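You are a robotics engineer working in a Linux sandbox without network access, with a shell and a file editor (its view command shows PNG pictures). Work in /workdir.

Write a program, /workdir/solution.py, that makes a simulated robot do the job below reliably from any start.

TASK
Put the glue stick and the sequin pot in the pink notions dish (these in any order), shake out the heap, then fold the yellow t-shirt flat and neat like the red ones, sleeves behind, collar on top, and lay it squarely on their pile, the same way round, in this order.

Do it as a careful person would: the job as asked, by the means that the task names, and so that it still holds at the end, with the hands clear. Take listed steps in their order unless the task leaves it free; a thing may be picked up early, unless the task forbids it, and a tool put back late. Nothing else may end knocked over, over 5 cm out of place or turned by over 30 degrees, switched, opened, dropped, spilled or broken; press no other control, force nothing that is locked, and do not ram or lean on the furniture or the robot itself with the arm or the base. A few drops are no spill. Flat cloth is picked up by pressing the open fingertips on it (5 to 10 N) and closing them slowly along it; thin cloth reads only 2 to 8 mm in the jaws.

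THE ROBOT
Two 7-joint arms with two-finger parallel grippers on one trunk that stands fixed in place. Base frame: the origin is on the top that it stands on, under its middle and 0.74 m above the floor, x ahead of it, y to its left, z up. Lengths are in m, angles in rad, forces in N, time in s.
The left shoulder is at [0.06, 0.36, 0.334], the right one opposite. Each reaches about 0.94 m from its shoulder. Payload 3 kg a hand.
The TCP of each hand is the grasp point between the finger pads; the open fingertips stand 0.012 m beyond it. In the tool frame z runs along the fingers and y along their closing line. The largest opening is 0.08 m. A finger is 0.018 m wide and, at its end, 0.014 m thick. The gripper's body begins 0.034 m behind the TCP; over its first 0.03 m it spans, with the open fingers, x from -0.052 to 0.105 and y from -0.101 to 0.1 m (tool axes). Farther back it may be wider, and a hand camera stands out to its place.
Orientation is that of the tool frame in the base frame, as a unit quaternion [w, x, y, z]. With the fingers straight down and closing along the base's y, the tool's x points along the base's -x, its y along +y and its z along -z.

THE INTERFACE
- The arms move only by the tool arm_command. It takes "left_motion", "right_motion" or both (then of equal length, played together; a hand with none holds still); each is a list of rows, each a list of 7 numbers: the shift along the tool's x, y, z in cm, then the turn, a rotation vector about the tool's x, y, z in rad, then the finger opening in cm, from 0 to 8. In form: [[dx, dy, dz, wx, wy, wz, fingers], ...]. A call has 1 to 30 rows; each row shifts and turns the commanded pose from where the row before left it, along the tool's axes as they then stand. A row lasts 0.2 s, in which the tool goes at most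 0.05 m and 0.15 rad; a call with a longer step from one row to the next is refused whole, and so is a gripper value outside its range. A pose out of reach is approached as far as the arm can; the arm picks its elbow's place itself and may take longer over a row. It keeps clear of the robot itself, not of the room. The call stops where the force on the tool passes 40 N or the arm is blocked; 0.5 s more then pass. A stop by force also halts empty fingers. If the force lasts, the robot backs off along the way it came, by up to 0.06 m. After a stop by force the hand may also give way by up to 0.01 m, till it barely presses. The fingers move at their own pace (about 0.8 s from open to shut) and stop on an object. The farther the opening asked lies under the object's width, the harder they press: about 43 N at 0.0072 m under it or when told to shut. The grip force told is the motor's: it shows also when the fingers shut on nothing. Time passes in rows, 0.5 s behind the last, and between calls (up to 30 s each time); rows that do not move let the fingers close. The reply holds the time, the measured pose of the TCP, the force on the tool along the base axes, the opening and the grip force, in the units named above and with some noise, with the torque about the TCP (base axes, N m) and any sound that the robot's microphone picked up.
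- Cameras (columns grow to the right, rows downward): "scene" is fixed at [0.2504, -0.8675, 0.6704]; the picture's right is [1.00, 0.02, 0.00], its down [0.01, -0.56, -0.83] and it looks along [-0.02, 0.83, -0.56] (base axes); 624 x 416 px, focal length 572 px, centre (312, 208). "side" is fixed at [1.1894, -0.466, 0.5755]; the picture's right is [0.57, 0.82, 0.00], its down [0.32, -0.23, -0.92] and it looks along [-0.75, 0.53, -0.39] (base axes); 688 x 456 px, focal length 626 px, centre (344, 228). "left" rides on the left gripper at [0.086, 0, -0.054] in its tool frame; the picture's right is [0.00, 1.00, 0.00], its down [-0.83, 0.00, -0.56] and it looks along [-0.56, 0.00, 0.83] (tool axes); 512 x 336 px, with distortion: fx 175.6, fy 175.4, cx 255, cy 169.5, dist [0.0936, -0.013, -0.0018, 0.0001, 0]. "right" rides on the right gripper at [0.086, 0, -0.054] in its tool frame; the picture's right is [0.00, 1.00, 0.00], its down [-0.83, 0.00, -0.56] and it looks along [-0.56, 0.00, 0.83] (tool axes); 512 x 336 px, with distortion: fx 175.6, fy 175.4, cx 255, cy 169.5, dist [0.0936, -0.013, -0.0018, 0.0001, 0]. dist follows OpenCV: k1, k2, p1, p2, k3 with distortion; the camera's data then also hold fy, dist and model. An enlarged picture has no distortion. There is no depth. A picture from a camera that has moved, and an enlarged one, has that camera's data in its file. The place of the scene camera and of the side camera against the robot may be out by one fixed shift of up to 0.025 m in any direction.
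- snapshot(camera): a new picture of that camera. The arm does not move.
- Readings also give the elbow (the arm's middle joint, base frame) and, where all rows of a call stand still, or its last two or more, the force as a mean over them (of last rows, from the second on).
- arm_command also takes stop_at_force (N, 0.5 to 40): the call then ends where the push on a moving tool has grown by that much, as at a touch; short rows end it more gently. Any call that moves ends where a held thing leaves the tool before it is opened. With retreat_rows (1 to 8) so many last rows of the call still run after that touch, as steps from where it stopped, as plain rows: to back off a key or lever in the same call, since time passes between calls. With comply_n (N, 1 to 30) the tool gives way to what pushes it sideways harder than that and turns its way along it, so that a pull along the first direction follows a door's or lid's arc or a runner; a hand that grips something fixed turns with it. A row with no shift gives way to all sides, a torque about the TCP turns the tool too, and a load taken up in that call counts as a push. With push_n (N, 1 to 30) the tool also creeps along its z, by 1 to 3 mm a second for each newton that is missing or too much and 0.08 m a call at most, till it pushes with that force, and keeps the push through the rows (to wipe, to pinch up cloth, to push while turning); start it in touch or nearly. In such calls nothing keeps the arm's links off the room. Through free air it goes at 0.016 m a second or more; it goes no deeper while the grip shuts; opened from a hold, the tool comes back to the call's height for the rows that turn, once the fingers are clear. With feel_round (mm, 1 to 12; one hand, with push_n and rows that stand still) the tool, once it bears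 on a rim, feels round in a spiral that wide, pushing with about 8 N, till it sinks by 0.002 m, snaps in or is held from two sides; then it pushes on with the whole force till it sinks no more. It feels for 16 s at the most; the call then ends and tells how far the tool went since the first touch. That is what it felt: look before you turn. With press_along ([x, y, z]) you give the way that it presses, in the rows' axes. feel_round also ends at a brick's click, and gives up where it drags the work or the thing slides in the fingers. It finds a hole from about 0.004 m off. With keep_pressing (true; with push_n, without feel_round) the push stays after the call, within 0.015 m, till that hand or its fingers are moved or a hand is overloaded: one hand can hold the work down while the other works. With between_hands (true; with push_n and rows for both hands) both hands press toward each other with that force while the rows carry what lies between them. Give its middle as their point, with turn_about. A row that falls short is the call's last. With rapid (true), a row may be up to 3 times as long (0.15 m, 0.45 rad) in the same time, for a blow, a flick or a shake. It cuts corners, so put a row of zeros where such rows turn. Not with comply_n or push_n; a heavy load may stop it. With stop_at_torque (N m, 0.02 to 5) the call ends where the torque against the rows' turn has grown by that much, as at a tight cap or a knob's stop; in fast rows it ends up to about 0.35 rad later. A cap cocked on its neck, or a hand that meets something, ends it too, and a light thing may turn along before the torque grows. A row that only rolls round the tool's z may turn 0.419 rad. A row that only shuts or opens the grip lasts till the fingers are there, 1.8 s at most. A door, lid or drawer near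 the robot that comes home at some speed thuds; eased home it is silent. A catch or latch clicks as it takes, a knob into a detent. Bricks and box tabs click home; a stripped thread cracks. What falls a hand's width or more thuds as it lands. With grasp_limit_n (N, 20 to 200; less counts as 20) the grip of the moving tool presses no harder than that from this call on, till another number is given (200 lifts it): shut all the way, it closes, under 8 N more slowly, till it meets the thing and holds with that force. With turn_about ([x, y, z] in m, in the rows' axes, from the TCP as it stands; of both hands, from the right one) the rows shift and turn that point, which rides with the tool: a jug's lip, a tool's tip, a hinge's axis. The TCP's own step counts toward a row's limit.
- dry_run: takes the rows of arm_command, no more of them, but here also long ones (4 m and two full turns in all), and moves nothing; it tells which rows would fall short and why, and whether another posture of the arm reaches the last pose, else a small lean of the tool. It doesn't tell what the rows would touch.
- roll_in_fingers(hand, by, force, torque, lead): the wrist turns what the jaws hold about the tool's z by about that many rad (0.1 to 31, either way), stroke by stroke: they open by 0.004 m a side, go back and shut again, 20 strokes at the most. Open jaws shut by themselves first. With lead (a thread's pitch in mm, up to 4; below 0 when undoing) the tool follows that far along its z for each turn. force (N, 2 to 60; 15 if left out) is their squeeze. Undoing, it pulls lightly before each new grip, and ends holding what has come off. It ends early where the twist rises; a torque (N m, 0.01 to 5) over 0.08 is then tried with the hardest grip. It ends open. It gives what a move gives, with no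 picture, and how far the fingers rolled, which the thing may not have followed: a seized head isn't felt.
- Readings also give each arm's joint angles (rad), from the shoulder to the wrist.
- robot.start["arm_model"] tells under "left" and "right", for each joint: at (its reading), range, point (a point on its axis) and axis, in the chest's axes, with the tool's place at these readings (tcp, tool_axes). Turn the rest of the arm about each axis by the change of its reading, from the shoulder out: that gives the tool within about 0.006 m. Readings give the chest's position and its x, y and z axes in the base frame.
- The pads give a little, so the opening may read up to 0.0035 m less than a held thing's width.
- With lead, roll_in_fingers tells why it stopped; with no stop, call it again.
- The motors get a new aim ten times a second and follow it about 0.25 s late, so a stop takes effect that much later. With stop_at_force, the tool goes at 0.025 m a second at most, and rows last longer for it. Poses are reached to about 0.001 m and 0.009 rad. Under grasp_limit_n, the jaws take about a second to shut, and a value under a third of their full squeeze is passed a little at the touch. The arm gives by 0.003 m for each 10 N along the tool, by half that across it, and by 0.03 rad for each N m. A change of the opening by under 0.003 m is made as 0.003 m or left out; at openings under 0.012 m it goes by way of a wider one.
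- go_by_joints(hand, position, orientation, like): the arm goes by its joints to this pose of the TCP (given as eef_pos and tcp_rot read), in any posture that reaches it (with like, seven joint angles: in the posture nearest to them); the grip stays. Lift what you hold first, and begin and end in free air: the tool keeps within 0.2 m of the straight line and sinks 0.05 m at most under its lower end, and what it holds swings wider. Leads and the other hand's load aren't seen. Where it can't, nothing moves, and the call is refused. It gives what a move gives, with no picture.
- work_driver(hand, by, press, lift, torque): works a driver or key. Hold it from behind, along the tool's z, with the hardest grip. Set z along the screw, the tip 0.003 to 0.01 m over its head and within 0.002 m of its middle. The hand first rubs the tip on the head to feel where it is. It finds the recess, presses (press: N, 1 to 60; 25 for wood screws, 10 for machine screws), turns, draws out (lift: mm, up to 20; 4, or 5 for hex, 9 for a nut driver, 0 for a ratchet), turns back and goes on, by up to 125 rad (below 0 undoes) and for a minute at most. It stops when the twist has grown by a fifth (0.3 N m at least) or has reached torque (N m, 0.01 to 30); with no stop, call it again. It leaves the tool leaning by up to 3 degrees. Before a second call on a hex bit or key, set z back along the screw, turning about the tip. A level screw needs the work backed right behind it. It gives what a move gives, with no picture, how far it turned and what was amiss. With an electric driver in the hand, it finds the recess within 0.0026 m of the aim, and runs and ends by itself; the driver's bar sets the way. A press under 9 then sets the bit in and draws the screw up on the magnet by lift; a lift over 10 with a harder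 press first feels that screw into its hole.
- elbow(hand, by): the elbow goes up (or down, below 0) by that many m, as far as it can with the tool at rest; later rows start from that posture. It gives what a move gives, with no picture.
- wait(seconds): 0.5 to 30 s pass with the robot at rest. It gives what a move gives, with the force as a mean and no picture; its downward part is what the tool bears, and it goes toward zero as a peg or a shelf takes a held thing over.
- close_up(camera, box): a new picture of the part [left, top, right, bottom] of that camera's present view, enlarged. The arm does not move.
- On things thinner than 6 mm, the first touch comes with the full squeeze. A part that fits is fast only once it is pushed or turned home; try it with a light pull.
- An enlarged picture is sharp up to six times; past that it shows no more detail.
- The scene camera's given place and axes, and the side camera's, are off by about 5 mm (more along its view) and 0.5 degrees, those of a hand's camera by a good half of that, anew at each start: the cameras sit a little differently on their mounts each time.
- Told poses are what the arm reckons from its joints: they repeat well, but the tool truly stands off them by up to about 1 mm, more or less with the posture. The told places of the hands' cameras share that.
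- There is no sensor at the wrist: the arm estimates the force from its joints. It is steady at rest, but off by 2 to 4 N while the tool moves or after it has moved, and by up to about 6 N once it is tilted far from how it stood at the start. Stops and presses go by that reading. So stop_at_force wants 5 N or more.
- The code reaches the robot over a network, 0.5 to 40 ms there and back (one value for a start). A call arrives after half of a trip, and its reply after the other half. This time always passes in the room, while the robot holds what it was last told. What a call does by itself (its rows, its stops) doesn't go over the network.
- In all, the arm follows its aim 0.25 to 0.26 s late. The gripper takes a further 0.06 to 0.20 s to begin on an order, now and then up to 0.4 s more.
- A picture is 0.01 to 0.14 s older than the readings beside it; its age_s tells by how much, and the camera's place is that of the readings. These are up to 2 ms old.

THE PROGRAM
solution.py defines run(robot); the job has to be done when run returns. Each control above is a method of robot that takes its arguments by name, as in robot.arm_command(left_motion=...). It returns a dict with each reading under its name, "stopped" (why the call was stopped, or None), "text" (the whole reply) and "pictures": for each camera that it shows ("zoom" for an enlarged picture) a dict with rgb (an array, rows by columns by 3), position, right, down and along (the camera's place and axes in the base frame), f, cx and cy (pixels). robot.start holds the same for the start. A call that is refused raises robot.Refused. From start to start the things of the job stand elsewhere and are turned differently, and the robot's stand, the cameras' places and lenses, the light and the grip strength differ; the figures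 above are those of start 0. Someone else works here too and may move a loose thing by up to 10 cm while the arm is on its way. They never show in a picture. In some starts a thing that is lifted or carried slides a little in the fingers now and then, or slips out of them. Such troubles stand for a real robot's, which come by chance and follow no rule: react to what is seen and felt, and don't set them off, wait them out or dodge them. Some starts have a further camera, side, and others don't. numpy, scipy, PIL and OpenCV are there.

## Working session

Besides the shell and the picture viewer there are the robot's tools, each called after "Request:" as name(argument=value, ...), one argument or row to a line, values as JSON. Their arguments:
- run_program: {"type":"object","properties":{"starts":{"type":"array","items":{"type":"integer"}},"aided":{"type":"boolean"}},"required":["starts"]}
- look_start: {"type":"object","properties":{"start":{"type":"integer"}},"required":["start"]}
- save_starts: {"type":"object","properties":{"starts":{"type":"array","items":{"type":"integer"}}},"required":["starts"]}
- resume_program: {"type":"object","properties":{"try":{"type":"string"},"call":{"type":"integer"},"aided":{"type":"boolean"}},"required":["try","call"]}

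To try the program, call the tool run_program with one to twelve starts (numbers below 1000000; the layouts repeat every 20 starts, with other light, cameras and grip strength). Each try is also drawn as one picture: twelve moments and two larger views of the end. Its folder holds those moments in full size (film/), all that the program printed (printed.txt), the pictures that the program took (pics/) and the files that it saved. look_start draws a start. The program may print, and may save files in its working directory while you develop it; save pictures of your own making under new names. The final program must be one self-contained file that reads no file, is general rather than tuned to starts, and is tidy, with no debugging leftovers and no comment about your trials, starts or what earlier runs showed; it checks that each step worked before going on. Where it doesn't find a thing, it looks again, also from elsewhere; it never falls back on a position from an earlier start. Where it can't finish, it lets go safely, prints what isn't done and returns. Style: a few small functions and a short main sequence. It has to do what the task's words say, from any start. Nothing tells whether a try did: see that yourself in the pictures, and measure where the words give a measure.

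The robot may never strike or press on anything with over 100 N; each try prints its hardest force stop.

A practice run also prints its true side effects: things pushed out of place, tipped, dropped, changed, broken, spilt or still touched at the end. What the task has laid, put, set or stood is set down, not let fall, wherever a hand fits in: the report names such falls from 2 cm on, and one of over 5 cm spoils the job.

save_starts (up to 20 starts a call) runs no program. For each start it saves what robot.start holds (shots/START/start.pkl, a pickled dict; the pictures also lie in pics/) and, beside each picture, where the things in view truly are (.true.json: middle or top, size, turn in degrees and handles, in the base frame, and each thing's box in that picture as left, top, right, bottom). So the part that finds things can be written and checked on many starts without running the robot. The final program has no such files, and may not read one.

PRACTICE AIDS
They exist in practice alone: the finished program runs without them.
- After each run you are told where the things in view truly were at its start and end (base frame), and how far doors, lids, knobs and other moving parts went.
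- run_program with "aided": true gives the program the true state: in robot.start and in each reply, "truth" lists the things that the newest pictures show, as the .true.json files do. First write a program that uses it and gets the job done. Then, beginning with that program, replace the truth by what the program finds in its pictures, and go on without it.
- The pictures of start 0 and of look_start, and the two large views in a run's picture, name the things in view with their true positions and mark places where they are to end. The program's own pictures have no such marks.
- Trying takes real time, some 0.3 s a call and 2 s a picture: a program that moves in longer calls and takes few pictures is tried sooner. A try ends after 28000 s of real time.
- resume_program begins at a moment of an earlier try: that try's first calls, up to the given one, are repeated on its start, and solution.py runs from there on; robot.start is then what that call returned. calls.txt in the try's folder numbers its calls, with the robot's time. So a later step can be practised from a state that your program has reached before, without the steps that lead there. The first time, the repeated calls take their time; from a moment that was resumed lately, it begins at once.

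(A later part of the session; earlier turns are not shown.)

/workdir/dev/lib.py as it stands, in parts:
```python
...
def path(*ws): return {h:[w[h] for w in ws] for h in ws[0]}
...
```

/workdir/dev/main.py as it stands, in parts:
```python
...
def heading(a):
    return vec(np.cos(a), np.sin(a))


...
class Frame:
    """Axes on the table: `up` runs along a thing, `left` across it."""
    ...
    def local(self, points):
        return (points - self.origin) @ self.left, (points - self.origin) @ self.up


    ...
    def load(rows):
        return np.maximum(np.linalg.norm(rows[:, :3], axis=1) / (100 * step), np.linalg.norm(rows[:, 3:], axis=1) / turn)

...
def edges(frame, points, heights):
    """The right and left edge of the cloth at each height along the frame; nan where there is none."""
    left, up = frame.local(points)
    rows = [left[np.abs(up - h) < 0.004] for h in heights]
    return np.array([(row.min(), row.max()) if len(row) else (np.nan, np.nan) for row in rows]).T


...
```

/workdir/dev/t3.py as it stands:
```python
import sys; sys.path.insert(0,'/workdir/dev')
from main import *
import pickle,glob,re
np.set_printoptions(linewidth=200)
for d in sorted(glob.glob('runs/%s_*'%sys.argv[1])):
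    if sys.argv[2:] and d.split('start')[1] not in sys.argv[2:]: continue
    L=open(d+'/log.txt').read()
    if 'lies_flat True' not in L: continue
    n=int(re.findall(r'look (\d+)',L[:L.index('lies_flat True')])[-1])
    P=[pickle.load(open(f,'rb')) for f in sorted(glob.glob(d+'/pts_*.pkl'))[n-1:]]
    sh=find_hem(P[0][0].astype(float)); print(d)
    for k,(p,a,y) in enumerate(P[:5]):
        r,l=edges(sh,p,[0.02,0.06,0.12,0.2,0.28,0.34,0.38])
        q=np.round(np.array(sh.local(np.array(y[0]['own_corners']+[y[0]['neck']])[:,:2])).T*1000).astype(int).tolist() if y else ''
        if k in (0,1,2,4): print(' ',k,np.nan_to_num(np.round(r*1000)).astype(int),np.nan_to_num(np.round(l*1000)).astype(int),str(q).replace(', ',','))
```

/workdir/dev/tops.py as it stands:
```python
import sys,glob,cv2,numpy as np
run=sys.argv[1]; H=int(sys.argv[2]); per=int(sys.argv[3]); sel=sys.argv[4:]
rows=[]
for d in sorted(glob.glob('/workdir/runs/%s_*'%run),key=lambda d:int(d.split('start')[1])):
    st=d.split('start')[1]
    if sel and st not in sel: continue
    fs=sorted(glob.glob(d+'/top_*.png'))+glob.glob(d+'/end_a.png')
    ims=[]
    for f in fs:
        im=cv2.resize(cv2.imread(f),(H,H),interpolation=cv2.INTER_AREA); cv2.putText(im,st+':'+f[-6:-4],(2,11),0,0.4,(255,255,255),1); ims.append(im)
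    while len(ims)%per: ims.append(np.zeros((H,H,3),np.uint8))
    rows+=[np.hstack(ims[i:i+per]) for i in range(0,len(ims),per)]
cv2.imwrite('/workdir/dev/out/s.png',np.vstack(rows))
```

View /workdir/dev/out/s.png

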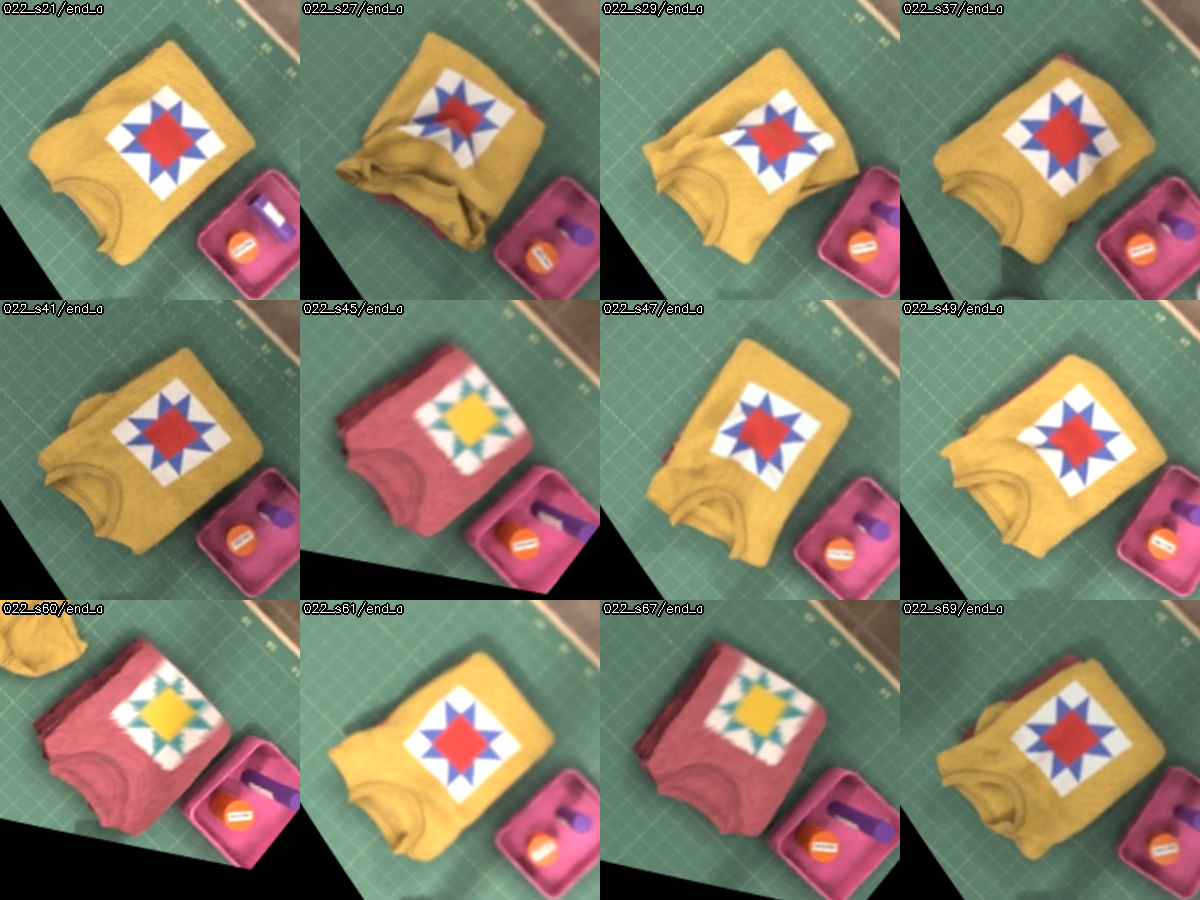

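```bash
cd /workdir && cat > dev/grid.py <<'E'
import sys,cv2,glob,numpy as np
# usage: grid.py W per pattern...  images scaled to width W
W=int(sys.argv[1]); per=int(sys.argv[2]); ims=[]
for pat in sys.argv[3:]:
    for f in sorted(glob.glob(pat)):
        im=cv2.imread(f); im=cv2.resize(im,(W,int(im.shape[0]*W/im.shape[1])),interpolation=cv2.INTER_AREA)
        t=f.replace('/workdir/','').replace('runs/','').replace('pics/','').replace('.png','').replace('start','s')
        cv2.putText(im,t,(3,12),0,0.4,(0,0,0),3); cv2.putText(im,t,(3,12),0,0.4,(255,255,255),1); ims.append(im)
rows=[]
for i in range(0,len(ims),per):
    r=ims[i:i+per]; H=max(x.shape[0] for x in r)
    r=np.hstack([np.pad(x,((0,H-x.shape[0]),(0,0),(0,0))) for x in r]); rows.append(np.pad(r,((0,0),(0,W*per-r.shape[1]),(0,0))))
cv2.imwrite('/workdir/dev/out/s.png',np.vstack(rows))
E
python3 dev/grid.py 400 4 'runs/022_start2[179]/end_s*.png' 'runs/022_start37/end_s*.png' 'runs/022_start4[179]/end_s*.png' 'runs/022_start6[19]/end_s*.png'; for s in 21 37 41 47 49 61 69; do tail -1 runs/022_start$s/log.txt | cut -c1-900; done; ls runs/022_start61
```

```text
END [{'name': 'yellow t-shirt', 'centre': [0.342, -0.054, 0.055], 'corners': [[0.19, -0.025, 0.057], [0.341, -0.192, 0.056], [0.475, -0.083, 0.053], [0.328, 0.094, 0.058]], 'top_z': 0.08, 'own_corners': [[0.304, -0.023, 0.043], [0.341, -0.015, 0.045], [0.288, -0.008, 0.049], [0.317, 0.008, 0.054]], 'lies_open': 0.3, 'neck': [0.251, 0.029, 0.028]}]
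END [{'name': 'yellow t-shirt', 'centre': [0.263, -0.052, 0.059], 'corners': [[0.246, 0.098, 0.056], [0.114, -0.039, 0.047], [0.267, -0.189, 0.048], [0.381, -0.061, 0.047]], 'top_z': 0.088, 'own_corners': [[0.227, -0.039, 0.045], [0.254, 0.016, 0.047], [0.227, -0.021, 0.051], [0.25, 0.016, 0.054]], 'lies_open': 0.29, 'neck': [0.179, 0.044, 0.034]}]
END [{'name': 'yellow t-shirt', 'centre': [0.341, -0.067, 0.054], 'corners': [[0.198, -0.04, 0.049], [0.334, -0.208, 0.045], [0.467, -0.102, 0.057], [0.326, 0.084, 0.064]], 'top_z': 0.078, 'own_corners': [[0.276, -0.043, 0.048], [0.328, -0.026, 0.053], [0.385, 0.017, 0.046], [0.317, -0.018, 0.052]], 'lies_open': 0.31, 'neck': [0.262, 0.039, 0.04]}]
END [{'name': 'yellow t-shirt', 'centre': [0.351, -0.068, 0.056], 'corners': [[0.29, 0.06, 0.081], [0.2, -0.084, 0.062], [0.389, -0.196, 0.047], [0.488, -0.054, 0.053]], 'top_z': 0.089, 'own_corners': [[0.307, -0.052, 0.046], [0.334, -0.023, 0.046], [0.348, 0.027, 0.045], [0.283, -0.082, 0.044]], 'lies_open': 0.29, 'neck': [0.235, -0.006, 0.039]}]
END [{'name': 'yellow t-shirt', 'centre': [0.328, -0.041, 0.056], 'corners': [[0.187, -0.012, 0.051], [0.315, -0.183, 0.053], [0.446, -0.059, 0.066], [0.32, 0.109, 0.062]], 'top_z': 0.08, 'own_corners': [[0.295, -0.007, 0.05], [0.304, 0.007, 0.048], [0.34, 0.044, 0.05], [0.315, 0.025, 0.053]], 'lies_open': 0.29, 'neck': [0.248, 0.056, 0.04]}]
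END [{'name': 'yellow t-shirt', 'centre': [0.336, -0.055, 0.055], 'corners': [[0.191, -0.027, 0.046], [0.344, -0.192, 0.048], [0.464, -0.098, 0.053], [0.333, 0.101, 0.053]], 'top_z': 0.08, 'own_corners': [[0.32, -0.037, 0.044], [0.332, -0.022, 0.044], [0.264, 0.005, 0.042], [0.329, 0.02, 0.046]], 'lies_open': 0.31, 'neck': [0.237, 0.041, 0.031]}]
END [{'name': 'yellow t-shirt', 'centre': [0.327, -0.041, 0.056], 'corners': [[0.187, -0.011, 0.055], [0.321, -0.175, 0.061], [0.44, -0.089, 0.064], [0.319, 0.11, 0.066]], 'top_z': 0.084, 'own_corners': [[0.279, -0.006, 0.05], [0.304, -0.008, 0.051], [0.381, 0.042, 0.052], [0.31, 0.006, 0.05]], 'lies_open': 0.28, 'neck': [0.253, 0.069, 0.036]}]
calls.txt
end_a.png
end_scene.png
end_side.png
film
film.png
hang_scene.png
hang_side.png
log.txt
pics
printed.txt
pts_01.pkl
pts_02.pkl
pts_03.pkl
pts_04.pkl
pts_05.pkl
pts_06.pkl
pts_07.pkl
pts_08.pkl
pts_09.pkl
solution.py
top_01.png
top_02.png
top_03.png
top_04.png
top_05.png
top_06.png
top_07.png
top_08.png
top_09.png
```

View /workdir/dev/out/s.png

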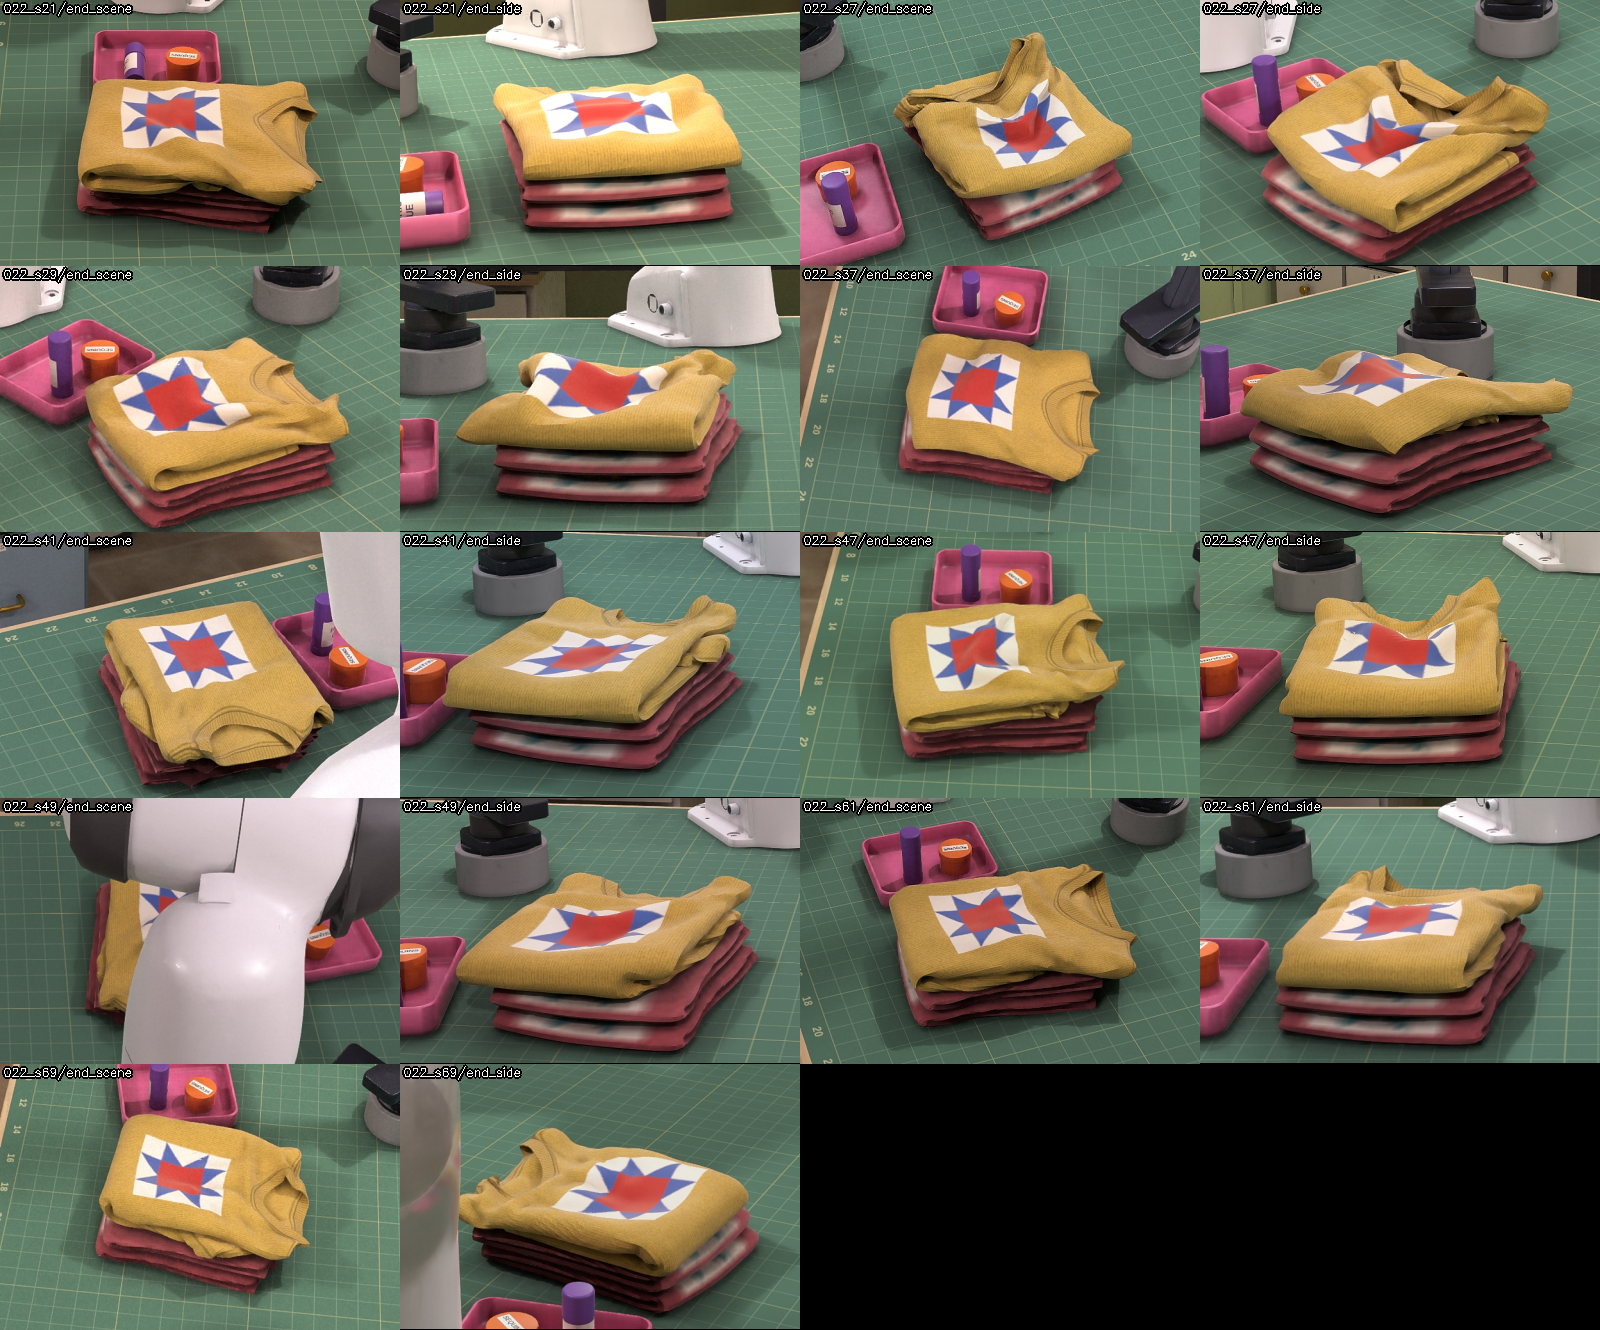

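```bash
cd /workdir && python3 dev/tops.py 022 200 8 45 60 67 && python3 dev/t3.py 022 && grep -v '^   #' runs/022_start45/log.txt | cut -c1-150 | tail -42
```

```text
runs/022_start21
  0 [-156 -155 -155 -158 -185 -215 -165] [152 155 155 156 193 223 154] [[-149,-4],[145,12],[218,324],[-184,359],[-3,430]]
  1 [ -99  -98 -112 -140 -197 -188 -133] [144 147 150 151 193 215 151] [[-38,1],[137,9],[219,320],[-185,329],[-13,420]]
  2 [ -89  -90  -91  -87  -92 -100 -105] [145 148 149 151 193 212 148] [[-34,8],[137,9],[219,320],[20,363],[-14,420]]
  4 [ -81  -85  -87  -89  -94 -101 -104] [90 89 83 88 90 92 94] [[-24,5],[33,15],[-23,330],[20,359],[-10,420]]
runs/022_start27
  0 [-159 -157 -156 -152 -177 -179 -126] [154 157 155 154 199 237 168] [[-152,14],[152,21],[229,343],[-170,354],[2,435]]
  1 [-103 -106 -108 -120 -166 -184 -126] [148 151 150 151 202 235 165] [[-39,16],[144,18],[228,337],[-175,342],[2,434]]
  2 [ -99 -102 -105 -106 -105 -110 -111] [147 151 150 150 202 233 163] [[-25,18],[144,18],[228,337],[-20,365],[2,433]]
  4 [ -93  -99 -104 -106 -108 -115 -112] [86 85 84 82 86 87 88] [[-21,15],[64,11],[-37,342],[-33,363],[4,430]]
runs/022_start29
  0 [-155 -154 -155 -156 -209 -237 -160] [149 155 155 155 185 155 123] [[-148,2],[143,29],[198,307],[-231,343],[7,431]]
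  1 [-102 -103 -106 -125 -216 -192 -135] [147 151 152 153 187 155 123] [[-45,1],[138,26],[198,307],[-226,311],[4,428]]
  2 [-85 -86 -87 -88 -86 -91 -95] [147 152 153 153 188 155 123] [[-29,3],[138,26],[198,307],[40,347],[3,426]]
  4 [-80 -82 -85 -87 -86 -92 -95] [87 86 88 88 87 87 98] [[-21,0],[28,20],[-10,327],[43,344],[3,426]]
runs/022_start37
  0 [-159 -154 -153 -156 -205 -230 -152] [147 153 154 156 205 230 159] [[-160,12],[139,8],[230,325],[-227,350],[5,432]]
  1 [ -90  -91  -98 -124 -212 -181 -130] [143 149 150 153 205 224 156] [[-33,9],[134,6],[230,320],[-226,313],[1,428]]
  2 [-78 -82 -85 -86 -86 -94 -97] [142 150 150 152 205 224 157] [[-14,15],[134,6],[230,320],[31,347],[2,428]]
  4 [-72 -77 -83 -85 -87 -93 -97] [89 89 85 84 87 92 91] [[-7,14],[43,4],[-42,326],[20,344],[2,427]]
runs/022_start41
  0 [-161 -150 -150 -152 -185 -198 -121] [150 152 151 151 203 222 163] [[-166,2],[141,11],[234,325],[-191,331],[12,419]]
  1 [-100 -103 -107 -130 -188 -161 -116] [147 148 150 149 208 220 159] [[-36,6],[137,9],[234,325],[-194,316],[9,416]]
  2 [-85 -85 -87 -91 -90 -95 -95] [147 149 150 150 208 222 157] [[-35,10],[137,9],[234,325],[-6,339],[9,416]]
  4 [-76 -79 -86 -91 -92 -96 -95] [73 72 75 78 83 89 89] [[-25,5],[30,11],[-49,324],[-8,339],[10,414]]
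runs/022_start47
  0 [-152 -153 -154 -157 -182 -209 -143] [150 152 154 155 200 231 148] [[-148,-8],[142,8],[227,331],[-185,358],[-2,425]]
  1 [ -94  -93 -109 -136 -185 -182 -124] [146 148 149 152 202 226 145] [[-44,-6],[137,5],[227,326],[-184,335],[-8,418]]
  2 [ -84  -87  -87  -86  -91  -97 -100] [145 147 149 151 202 227 142] [[-19,2],[137,5],[227,326],[12,366],[-8,418]]
  4 [ -82  -85  -86  -85  -90  -96 -100] [80 78 79 82 83 84 86] [[-15,2],[36,9],[-36,340],[10,363],[-6,418]]
runs/022_start49
  0 [-151 -154 -155 -157 -212 -229 -149] [150 152 156 156 204 237 157] [[-159,-7],[147,-2],[231,328],[-225,339],[-4,420]]
  1 [-102 -104 -107 -126 -223 -168 -129] [144 148 153 153 205 236 152] [[-45,-7],[141,-4],[230,325],[-227,300],[-8,416]]
  2 [ -89  -92  -92  -90  -93 -101 -109] [144 148 152 154 203 235 153] [[-26,0],[141,-4],[230,325],[29,338],[-8,416]]
  4 [ -81  -85  -88  -91  -94 -101 -105] [79 80 79 82 87 90 92] [[-16,-5],[17,5],[-42,335],[25,331],[-4,413]]
runs/022_start61
  0 [-153 -153 -154 -155 -221 -210 -137] [149 152 154 156 211 226 148] [[-148,9],[149,17],[231,342],[-241,329],[-8,421]]
  1 [ -97 -103 -112 -137 -234 -178 -125] [149 153 154 156 210 225 149] [[-37,11],[147,3],[231,342],[-236,298],[-10,418]]
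  2 [-86 -85 -86 -85 -86 -93 -89] [149 154 155 156 211 222 148] [[-27,14],[147,3],[231,342],[41,331],[-10,418]]
  4 [-79 -79 -83 -85 -87 -94 -88] [84 86 86 87 89 92 95] [[-16,10],[26,9],[-23,342],[33,331],[-8,418]]
runs/022_start67
  0 [-160 -159 -157 -159 -211 -233 -152] [157 159 157 158 194 193 168] [[-165,-7],[148,4],[169,310],[-236,341],[-4,424]]
  1 [ -96  -98 -102 -125 -231 -176 -132] [156 157 156 157 195 191 164] [[-50,-4],[145,3],[169,310],[-233,297],[-7,421]]
  2 [-65 -68 -75 -78 -82 -87 -93] [155 156 156 158 192 191 165] [[-21,0],[146,4],[169,310],[39,341],[-7,421]]
  4 [-58 -64 -72 -77 -82 -86 -89] [ 83 146 110  76  84  96  99] [[-9,-2],[145,55],[10,318],[31,340],[-2,416]]
runs/022_start69
  0 [-152 -152 -154 -156 -198 -222 -125] [153 151 154 155 207 230 159] [[-154,1],[145,12],[223,332],[-212,348],[4,428]]
  1 [-100 -104 -114 -138 -209 -182 -124] [152 151 154 155 207 230 158] [[-41,0],[145,12],[223,332],[-216,317],[0,424]]
  2 [-83 -85 -88 -89 -91 -96 -96] [152 151 154 155 206 231 159] [[-16,5],[145,12],[223,332],[27,349],[0,425]]
  4 [-79 -83 -87 -89 -93 -98 -97] [62 64 71 75 81 80 80] [[-11,2],[20,12],[-43,338],[12,346],[1,423]]
< hang_by_one True
look 2 at #72 print 0.0000
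< find_hem None
> hang_by_two at #72 ( {[0.749, 0.453] [0.533, 0.147]} 0.330 4)
  pinch True [6.8, 2.7]
  ! #78 stopped in row 2 (left hand): the force on the tool changed by as much as was asked; the commanded pose now lies on the row's line, as far alo
< hang_by_two True
look 3 at #86 print 0.0055
< find_hem None
> hang_by_one at #86 ( [0.403, 0.198] [0.831, 0.557])
  pinch True [3.4]
< hang_by_one True
look 4 at #97 print 0.0038
< find_hem None
> hang_by_two at #97 ( {[0.753, 0.465] [0.542, 0.106]} 0.330 4)
  pinch True [3.4, 4.2]
  ! #103 stopped in row 2 (right hand): the force on the tool changed by as much as was asked; the commanded pose now lies on the row's line, as far a
< hang_by_two True
look 5 at #112 print 0.0000
< find_hem None
> hang_by_one at #112 ( [0.63, 0.55] [-0.464, -0.886])
  pinch True [3.8]
< hang_by_one True
look 6 at #123 print 0.0000
< find_hem None
> hang_by_two at #123 ( {[0.732, 0.462] [0.488, 0.098]} 0.330 4)
  pinch True [3.4, 4.9]
  ! #129 stopped in row 2 (left hand): the force on the tool changed by as much as was asked; the commanded pose now lies on the row's line, as far al
< hang_by_two True
look 7 at #137 print 0.0000
< find_hem None
> hang_by_two at #137 ( {[0.764, 0.295] [0.375, 0.16]} 0.330 4)
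  pinch True [3.8, 4.2]
  ! #143 stopped in row 2 (right hand): the force on the tool changed by as much as was asked; the commanded pose now lies on the row's line, as far a
< hang_by_two True
look 8 at #152 print 0.0020
< find_hem F(0.753,0.162,148)
> hang_by_two at #152 ( {[0.829, 0.275] [0.664, 0.054]} 0.420 3)
  pinch True [2.7, 2.3]
< hang_by_two True
Not done: the t-shirt could not be spread flat
END [{'name': 'yellow t-shirt', 'centre': [0.583, 0.23, 0.004], 'corners': [[0.482, 0.485, 0.005], [0.313, 0.235, 0.01], [0.568, -0.015, 0.005], [0.80
```

View /workdir/dev/out/s.png

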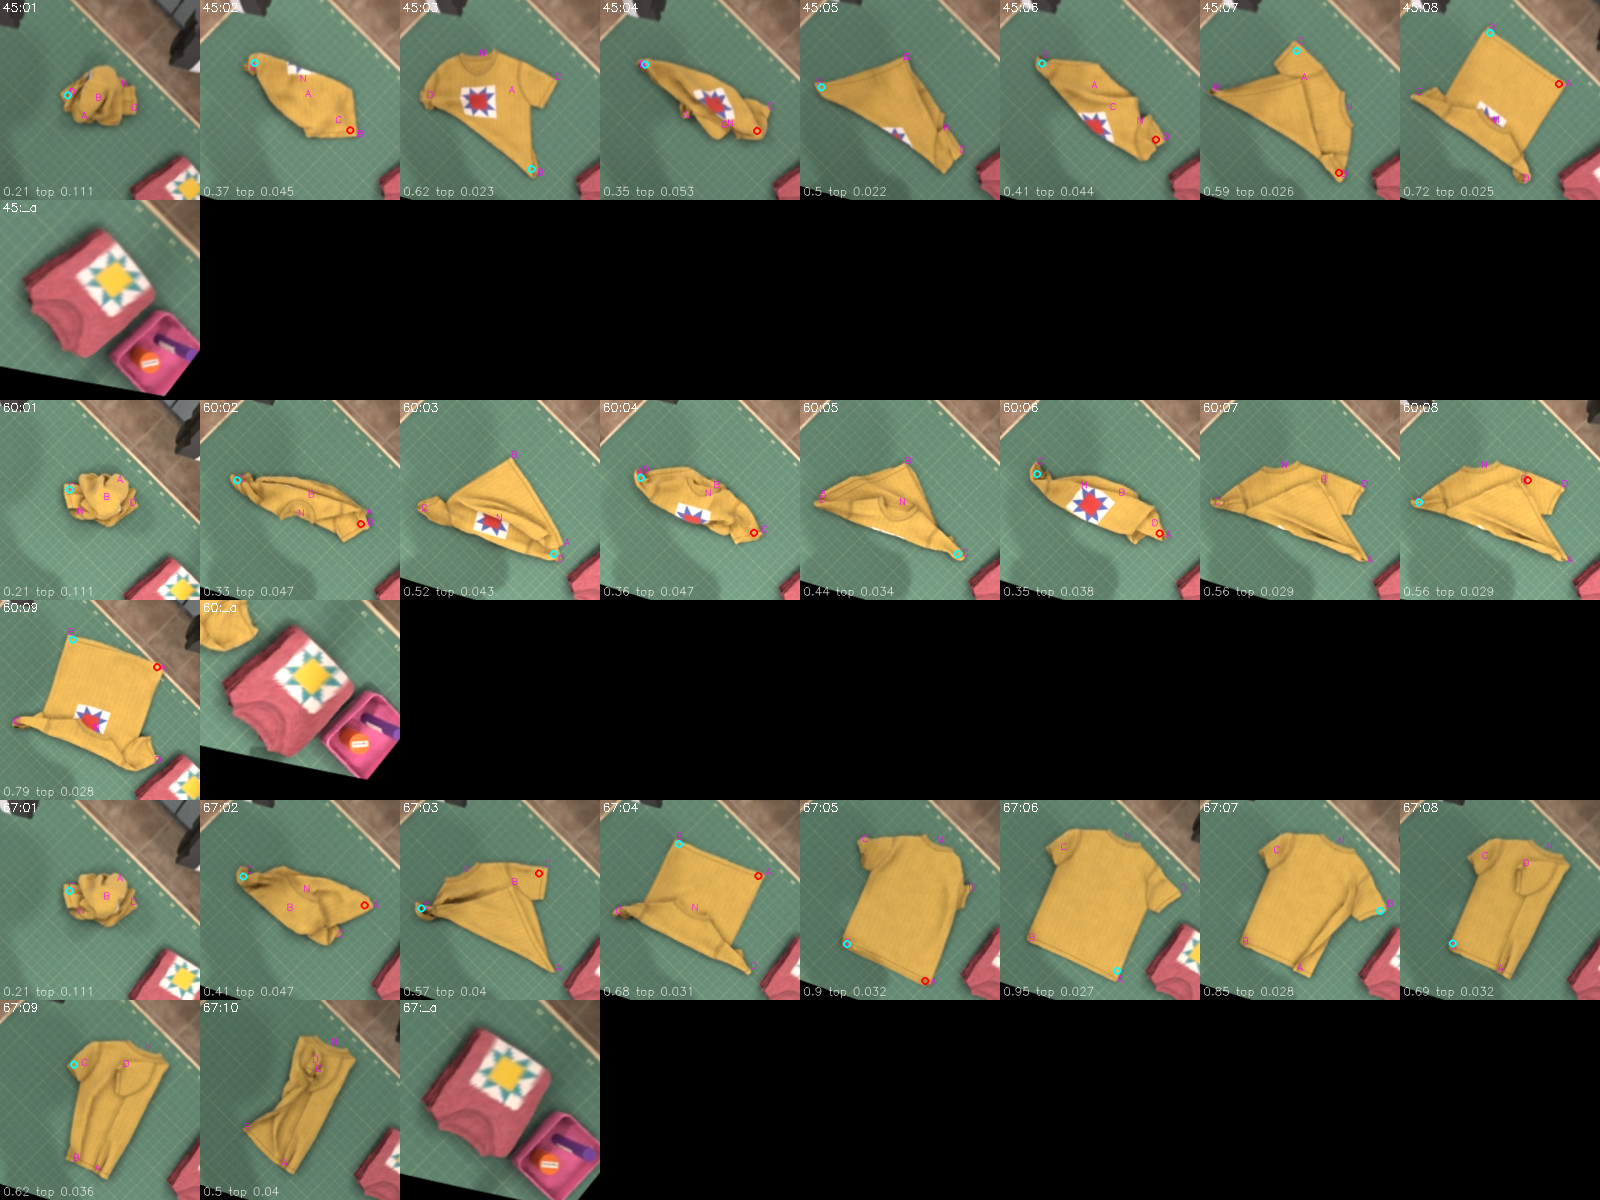

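```bash
cd /workdir && python3 dev/grid.py 200 9 'runs/022_start*/hang_side.png' 'runs/022_start*/hang_scene.png' && cat > dev/t5.py <<'E'
# outline of the laid bundle in the pile's frame, from end_a.png (top view at z=0.06, 1.2 mm/px, half 0.19)
import sys; sys.path.insert(0,'/workdir/dev')
from main import *
import glob,re,ast
np.set_printoptions(linewidth=220)
for d in sorted(glob.glob('runs/%s_*'%sys.argv[1])):
    if sys.argv[2:] and d.split('start')[1] not in sys.argv[2:]: continue
    L=open(d+'/log.txt').read()
    if 'lay_on_pile True' not in L: continue
    x,y,a=map(float,re.findall(r'find_from_above F\(([-\d.]+),([-\d.]+),([-\d.]+)\)',L)[-1]); pile=Frame((x,y),heading(np.radians(a)))
    im=cv2.imread(d+'/end_a.png'); hsv=cv2.cvtColor(im[:,:,::-1].astype(np.float32)/255,cv2.COLOR_RGB2HSV)
    m=((hsv[...,0]>31)&(hsv[...,0]<60)&(hsv[...,1]>0.45)).astype(np.uint8); m=cv2.morphologyEx(m,cv2.MORPH_OPEN,np.ones((5,5),np.uint8))
    c=max(cv2.findContours(m,cv2.RETR_EXTERNAL,cv2.CHAIN_APPROX_SIMPLE)[0],key=cv2.contourArea); m=cv2.drawContours(np.zeros_like(m),[c],0,1,-1)
    p=pile.origin+0.19-np.argwhere(m)*0.0012
    r,l=edges(pile,p,[-0.09,-0.045,0,0.045,0.08,0.11]); t,b=-edges(Frame(pile.origin,pile.left),p,[-0.075,-0.04,0,0.04,0.075])
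    f=lambda v:str(np.nan_to_num(np.round(np.array(v)*1000)).astype(int).tolist()).replace(' ','')
    y=ast.literal_eval(L[L.rindex('END ')+4:].split('\n')[0]); e=''
    if y: y=y[0]; e='top_z %s open %s hem/slv/neck up %s'%(y['top_z'],y['lies_open'],f(pile.local(np.array(y['own_corners']+[y['neck']])[:,:2])[1]))
    print(d[5:],'R',f(r),'L',f(l),'bot',f(b),'top',f(t),e)
E
python3 dev/t5.py 022
```

```text
022_start21 R [-95,-95,-99,-94,-102,-99] L [77,81,84,86,91,93] bot [-108,-110,-109,-109,-107] top [123,125,113,117,123] top_z 0.08 open 0.3 hem/slv/neck up [46,29,68,62,120]
022_start27 R [-104,-101,-102,-99,-100,0] L [82,90,95,94,99,0] bot [-113,-113,-110,-99,-95] top [104,93,85,88,92] top_z 0.109 open 0.28 hem/slv/neck up [86,46,47,79,47]
022_start29 R [-79,-80,-83,-85,-84,-68] L [103,98,86,93,103,73] bot [-110,-112,-111,-109,-101] top [105,121,111,114,106] top_z 0.097 open 0.29 hem/slv/neck up [45,49,50,41,116]
022_start37 R [-74,-81,-89,-92,-97,-97] L [89,90,86,84,88,90] bot [-88,-100,-109,-107,-102] top [122,125,117,126,118] top_z 0.088 open 0.29 hem/slv/neck up [34,54,47,57,127]
022_start41 R [-77,-84,-95,-98,-86,-84] L [98,97,98,97,94,58] bot [-113,-117,-117,-116,-114] top [118,125,112,120,99] top_z 0.078 open 0.31 hem/slv/neck up [55,35,33,48,127]
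022_start47 R [-86,-87,-86,-85,-81,-80] L [82,83,84,85,91,95] bot [-114,-116,-116,-115,-111] top [121,127,119,113,119] top_z 0.089 open 0.29 hem/slv/neck up [41,35,51,44,127]
022_start49 R [-80,-78,-80,-87,-84,-85] L [103,100,99,95,95,69] bot [-98,-113,-114,-114,-112] top [108,121,111,113,105] top_z 0.08 open 0.29 hem/slv/neck up [45,50,56,57,124]
022_start61 R [-76,-82,-85,-81,-95,-97] L [77,82,84,87,88,87] bot [-105,-113,-113,-112,-106] top [122,134,130,134,123] top_z 0.08 open 0.31 hem/slv/neck up [26,30,94,64,139]
022_start69 R [-63,-70,-80,-88,-81,-86] L [102,100,101,98,92,87] bot [-31,-116,-114,-113,-112] top [122,122,120,116,110] top_z 0.084 open 0.28 hem/slv/neck up [50,32,21,39,124]
```

View /workdir/dev/out/s.png

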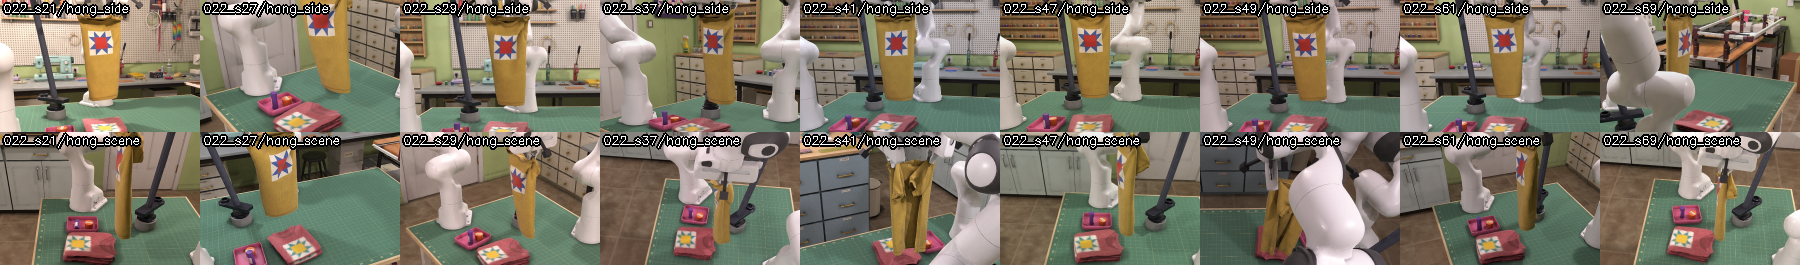

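```bash
cd /workdir && cat dev/t2.py; ls shots | tr '\n' ' '; ls shots/6 shots/6/pics; python3 dev/grid.py 520 3 'shots/3/pics/*scene.png' 'shots/6/pics/*scene.png' 'shots/18/pics/*scene.png' 'shots/3/pics/*side.png' 'shots/6/pics/*side.png' 'shots/18/pics/*side.png'; python3 - <<'E'
import json,glob
for s in (3,6,18):
    seen={}
    for f in glob.glob('/workdir/shots/%d/pics/*.true.json'%s):
        j=json.load(open(f)); 
        for t in (j if isinstance(j,list) else j.get('things',[])): seen[t['name']]=t
    print(s,[(k,v.get('centre') or v.get('middle') or v.get('top')) for k,v in seen.items()])
E
```

```text
import sys; sys.path.insert(0,'/workdir/dev')
from main import *
import pickle,glob
ims=[]
for f in sorted(glob.glob('runs/019_*/survey.pkl')):
    out,T=pickle.load(open(f,'rb')); g=white_balance(out[0][2]['rgb'])
    V=[View(p,g) for c,z,p in out]
    mat=cv2.approxPolyDP(hull(np.vstack([v.blobs('green',0,0.1,thin=0.012)[0] for v in V])).astype(np.float32),0.008,True)[:,0].astype(float)
    p=see_pile(V[0]); site=choose_site(mat,p)
    im=np.zeros((300,380,3),np.uint8); px=lambda q:(int((0.95-q[1])*220),int((1.15-q[0])*220))
    def poly(P,c): cv2.polylines(im,[np.array([px(q) for q in P])],True,c,1)
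    poly(mat,(0,255,0)); poly([p.at(a*.095,b*.115) for a,b in ((1,1),(1,-1),(-1,-1),(-1,1))],(0,0,255))
    O=[(0.16,0),(0.16,0.25),(0.21,0.27),(0.245,0.33),(0.06,0.43)]
    poly([site.at(l,h) for l,h in O]+[site.at(-l,h) for l,h in O[::-1]],(0,255,255))
    for h in HANDS: cv2.circle(im,px(SHOULDER[h]),18,(255,255,255),1)
    cv2.circle(im,px((0,0)),11,(255,255,255),1); cv2.putText(im,f[14:16],(5,15),0,0.5,(255,255,255)); ims.append(im)
cv2.imwrite('dev/out/s.png',np.vstack([np.hstack(ims[:5]),np.hstack(ims[5:])]))
0 1 10 11 12 13 14 15 16 17 18 19 2 3 4 5 6 7 8 9 shots/6:
pics
start.pkl

shots/6/pics:
000_left.json
000_left.png
000_left.true.json
000_right.json
000_right.png
000_right.true.json
000_scene.json
000_scene.png
000_scene.true.json
000_side.json
000_side.png
000_side.true.json
3 [('glue stick', [0.649, 0.111, 0.036]), ('pink notions dish', [0.539, -0.247, 0.004]), ('sequin pot', [0.594, 0.536, 0.015]), ('yellow t-shirt', [0.603, 0.329, 0.032]), ('folded red t-shirt', [0.506, -0.033, 0.01]), ('notions dish', [0.539, -0.247, 0.014])]
6 [('glue stick', [0.486, 0.183, 0.036]), ('pink notions dish', [0.381, -0.191, 0.004]), ('sequin pot', [0.444, 0.574, 0.015]), ('yellow t-shirt', [0.447, 0.361, 0.032]), ('folded red t-shirt', [0.393, 0.023, 0.01]), ('notions dish', [0.381, -0.191, 0.014])]
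18 [('glue stick', [0.463, 0.183, 0.036]), ('pink notions dish', [0.38, -0.194, 0.004]), ('sequin pot', [0.436, 0.607, 0.015]), ('yellow t-shirt', [0.447, 0.361, 0.032]), ('folded red t-shirt', [0.382, 0.016, 0.01]), ('notions dish', [0.38, -0.194, 0.014])]
```

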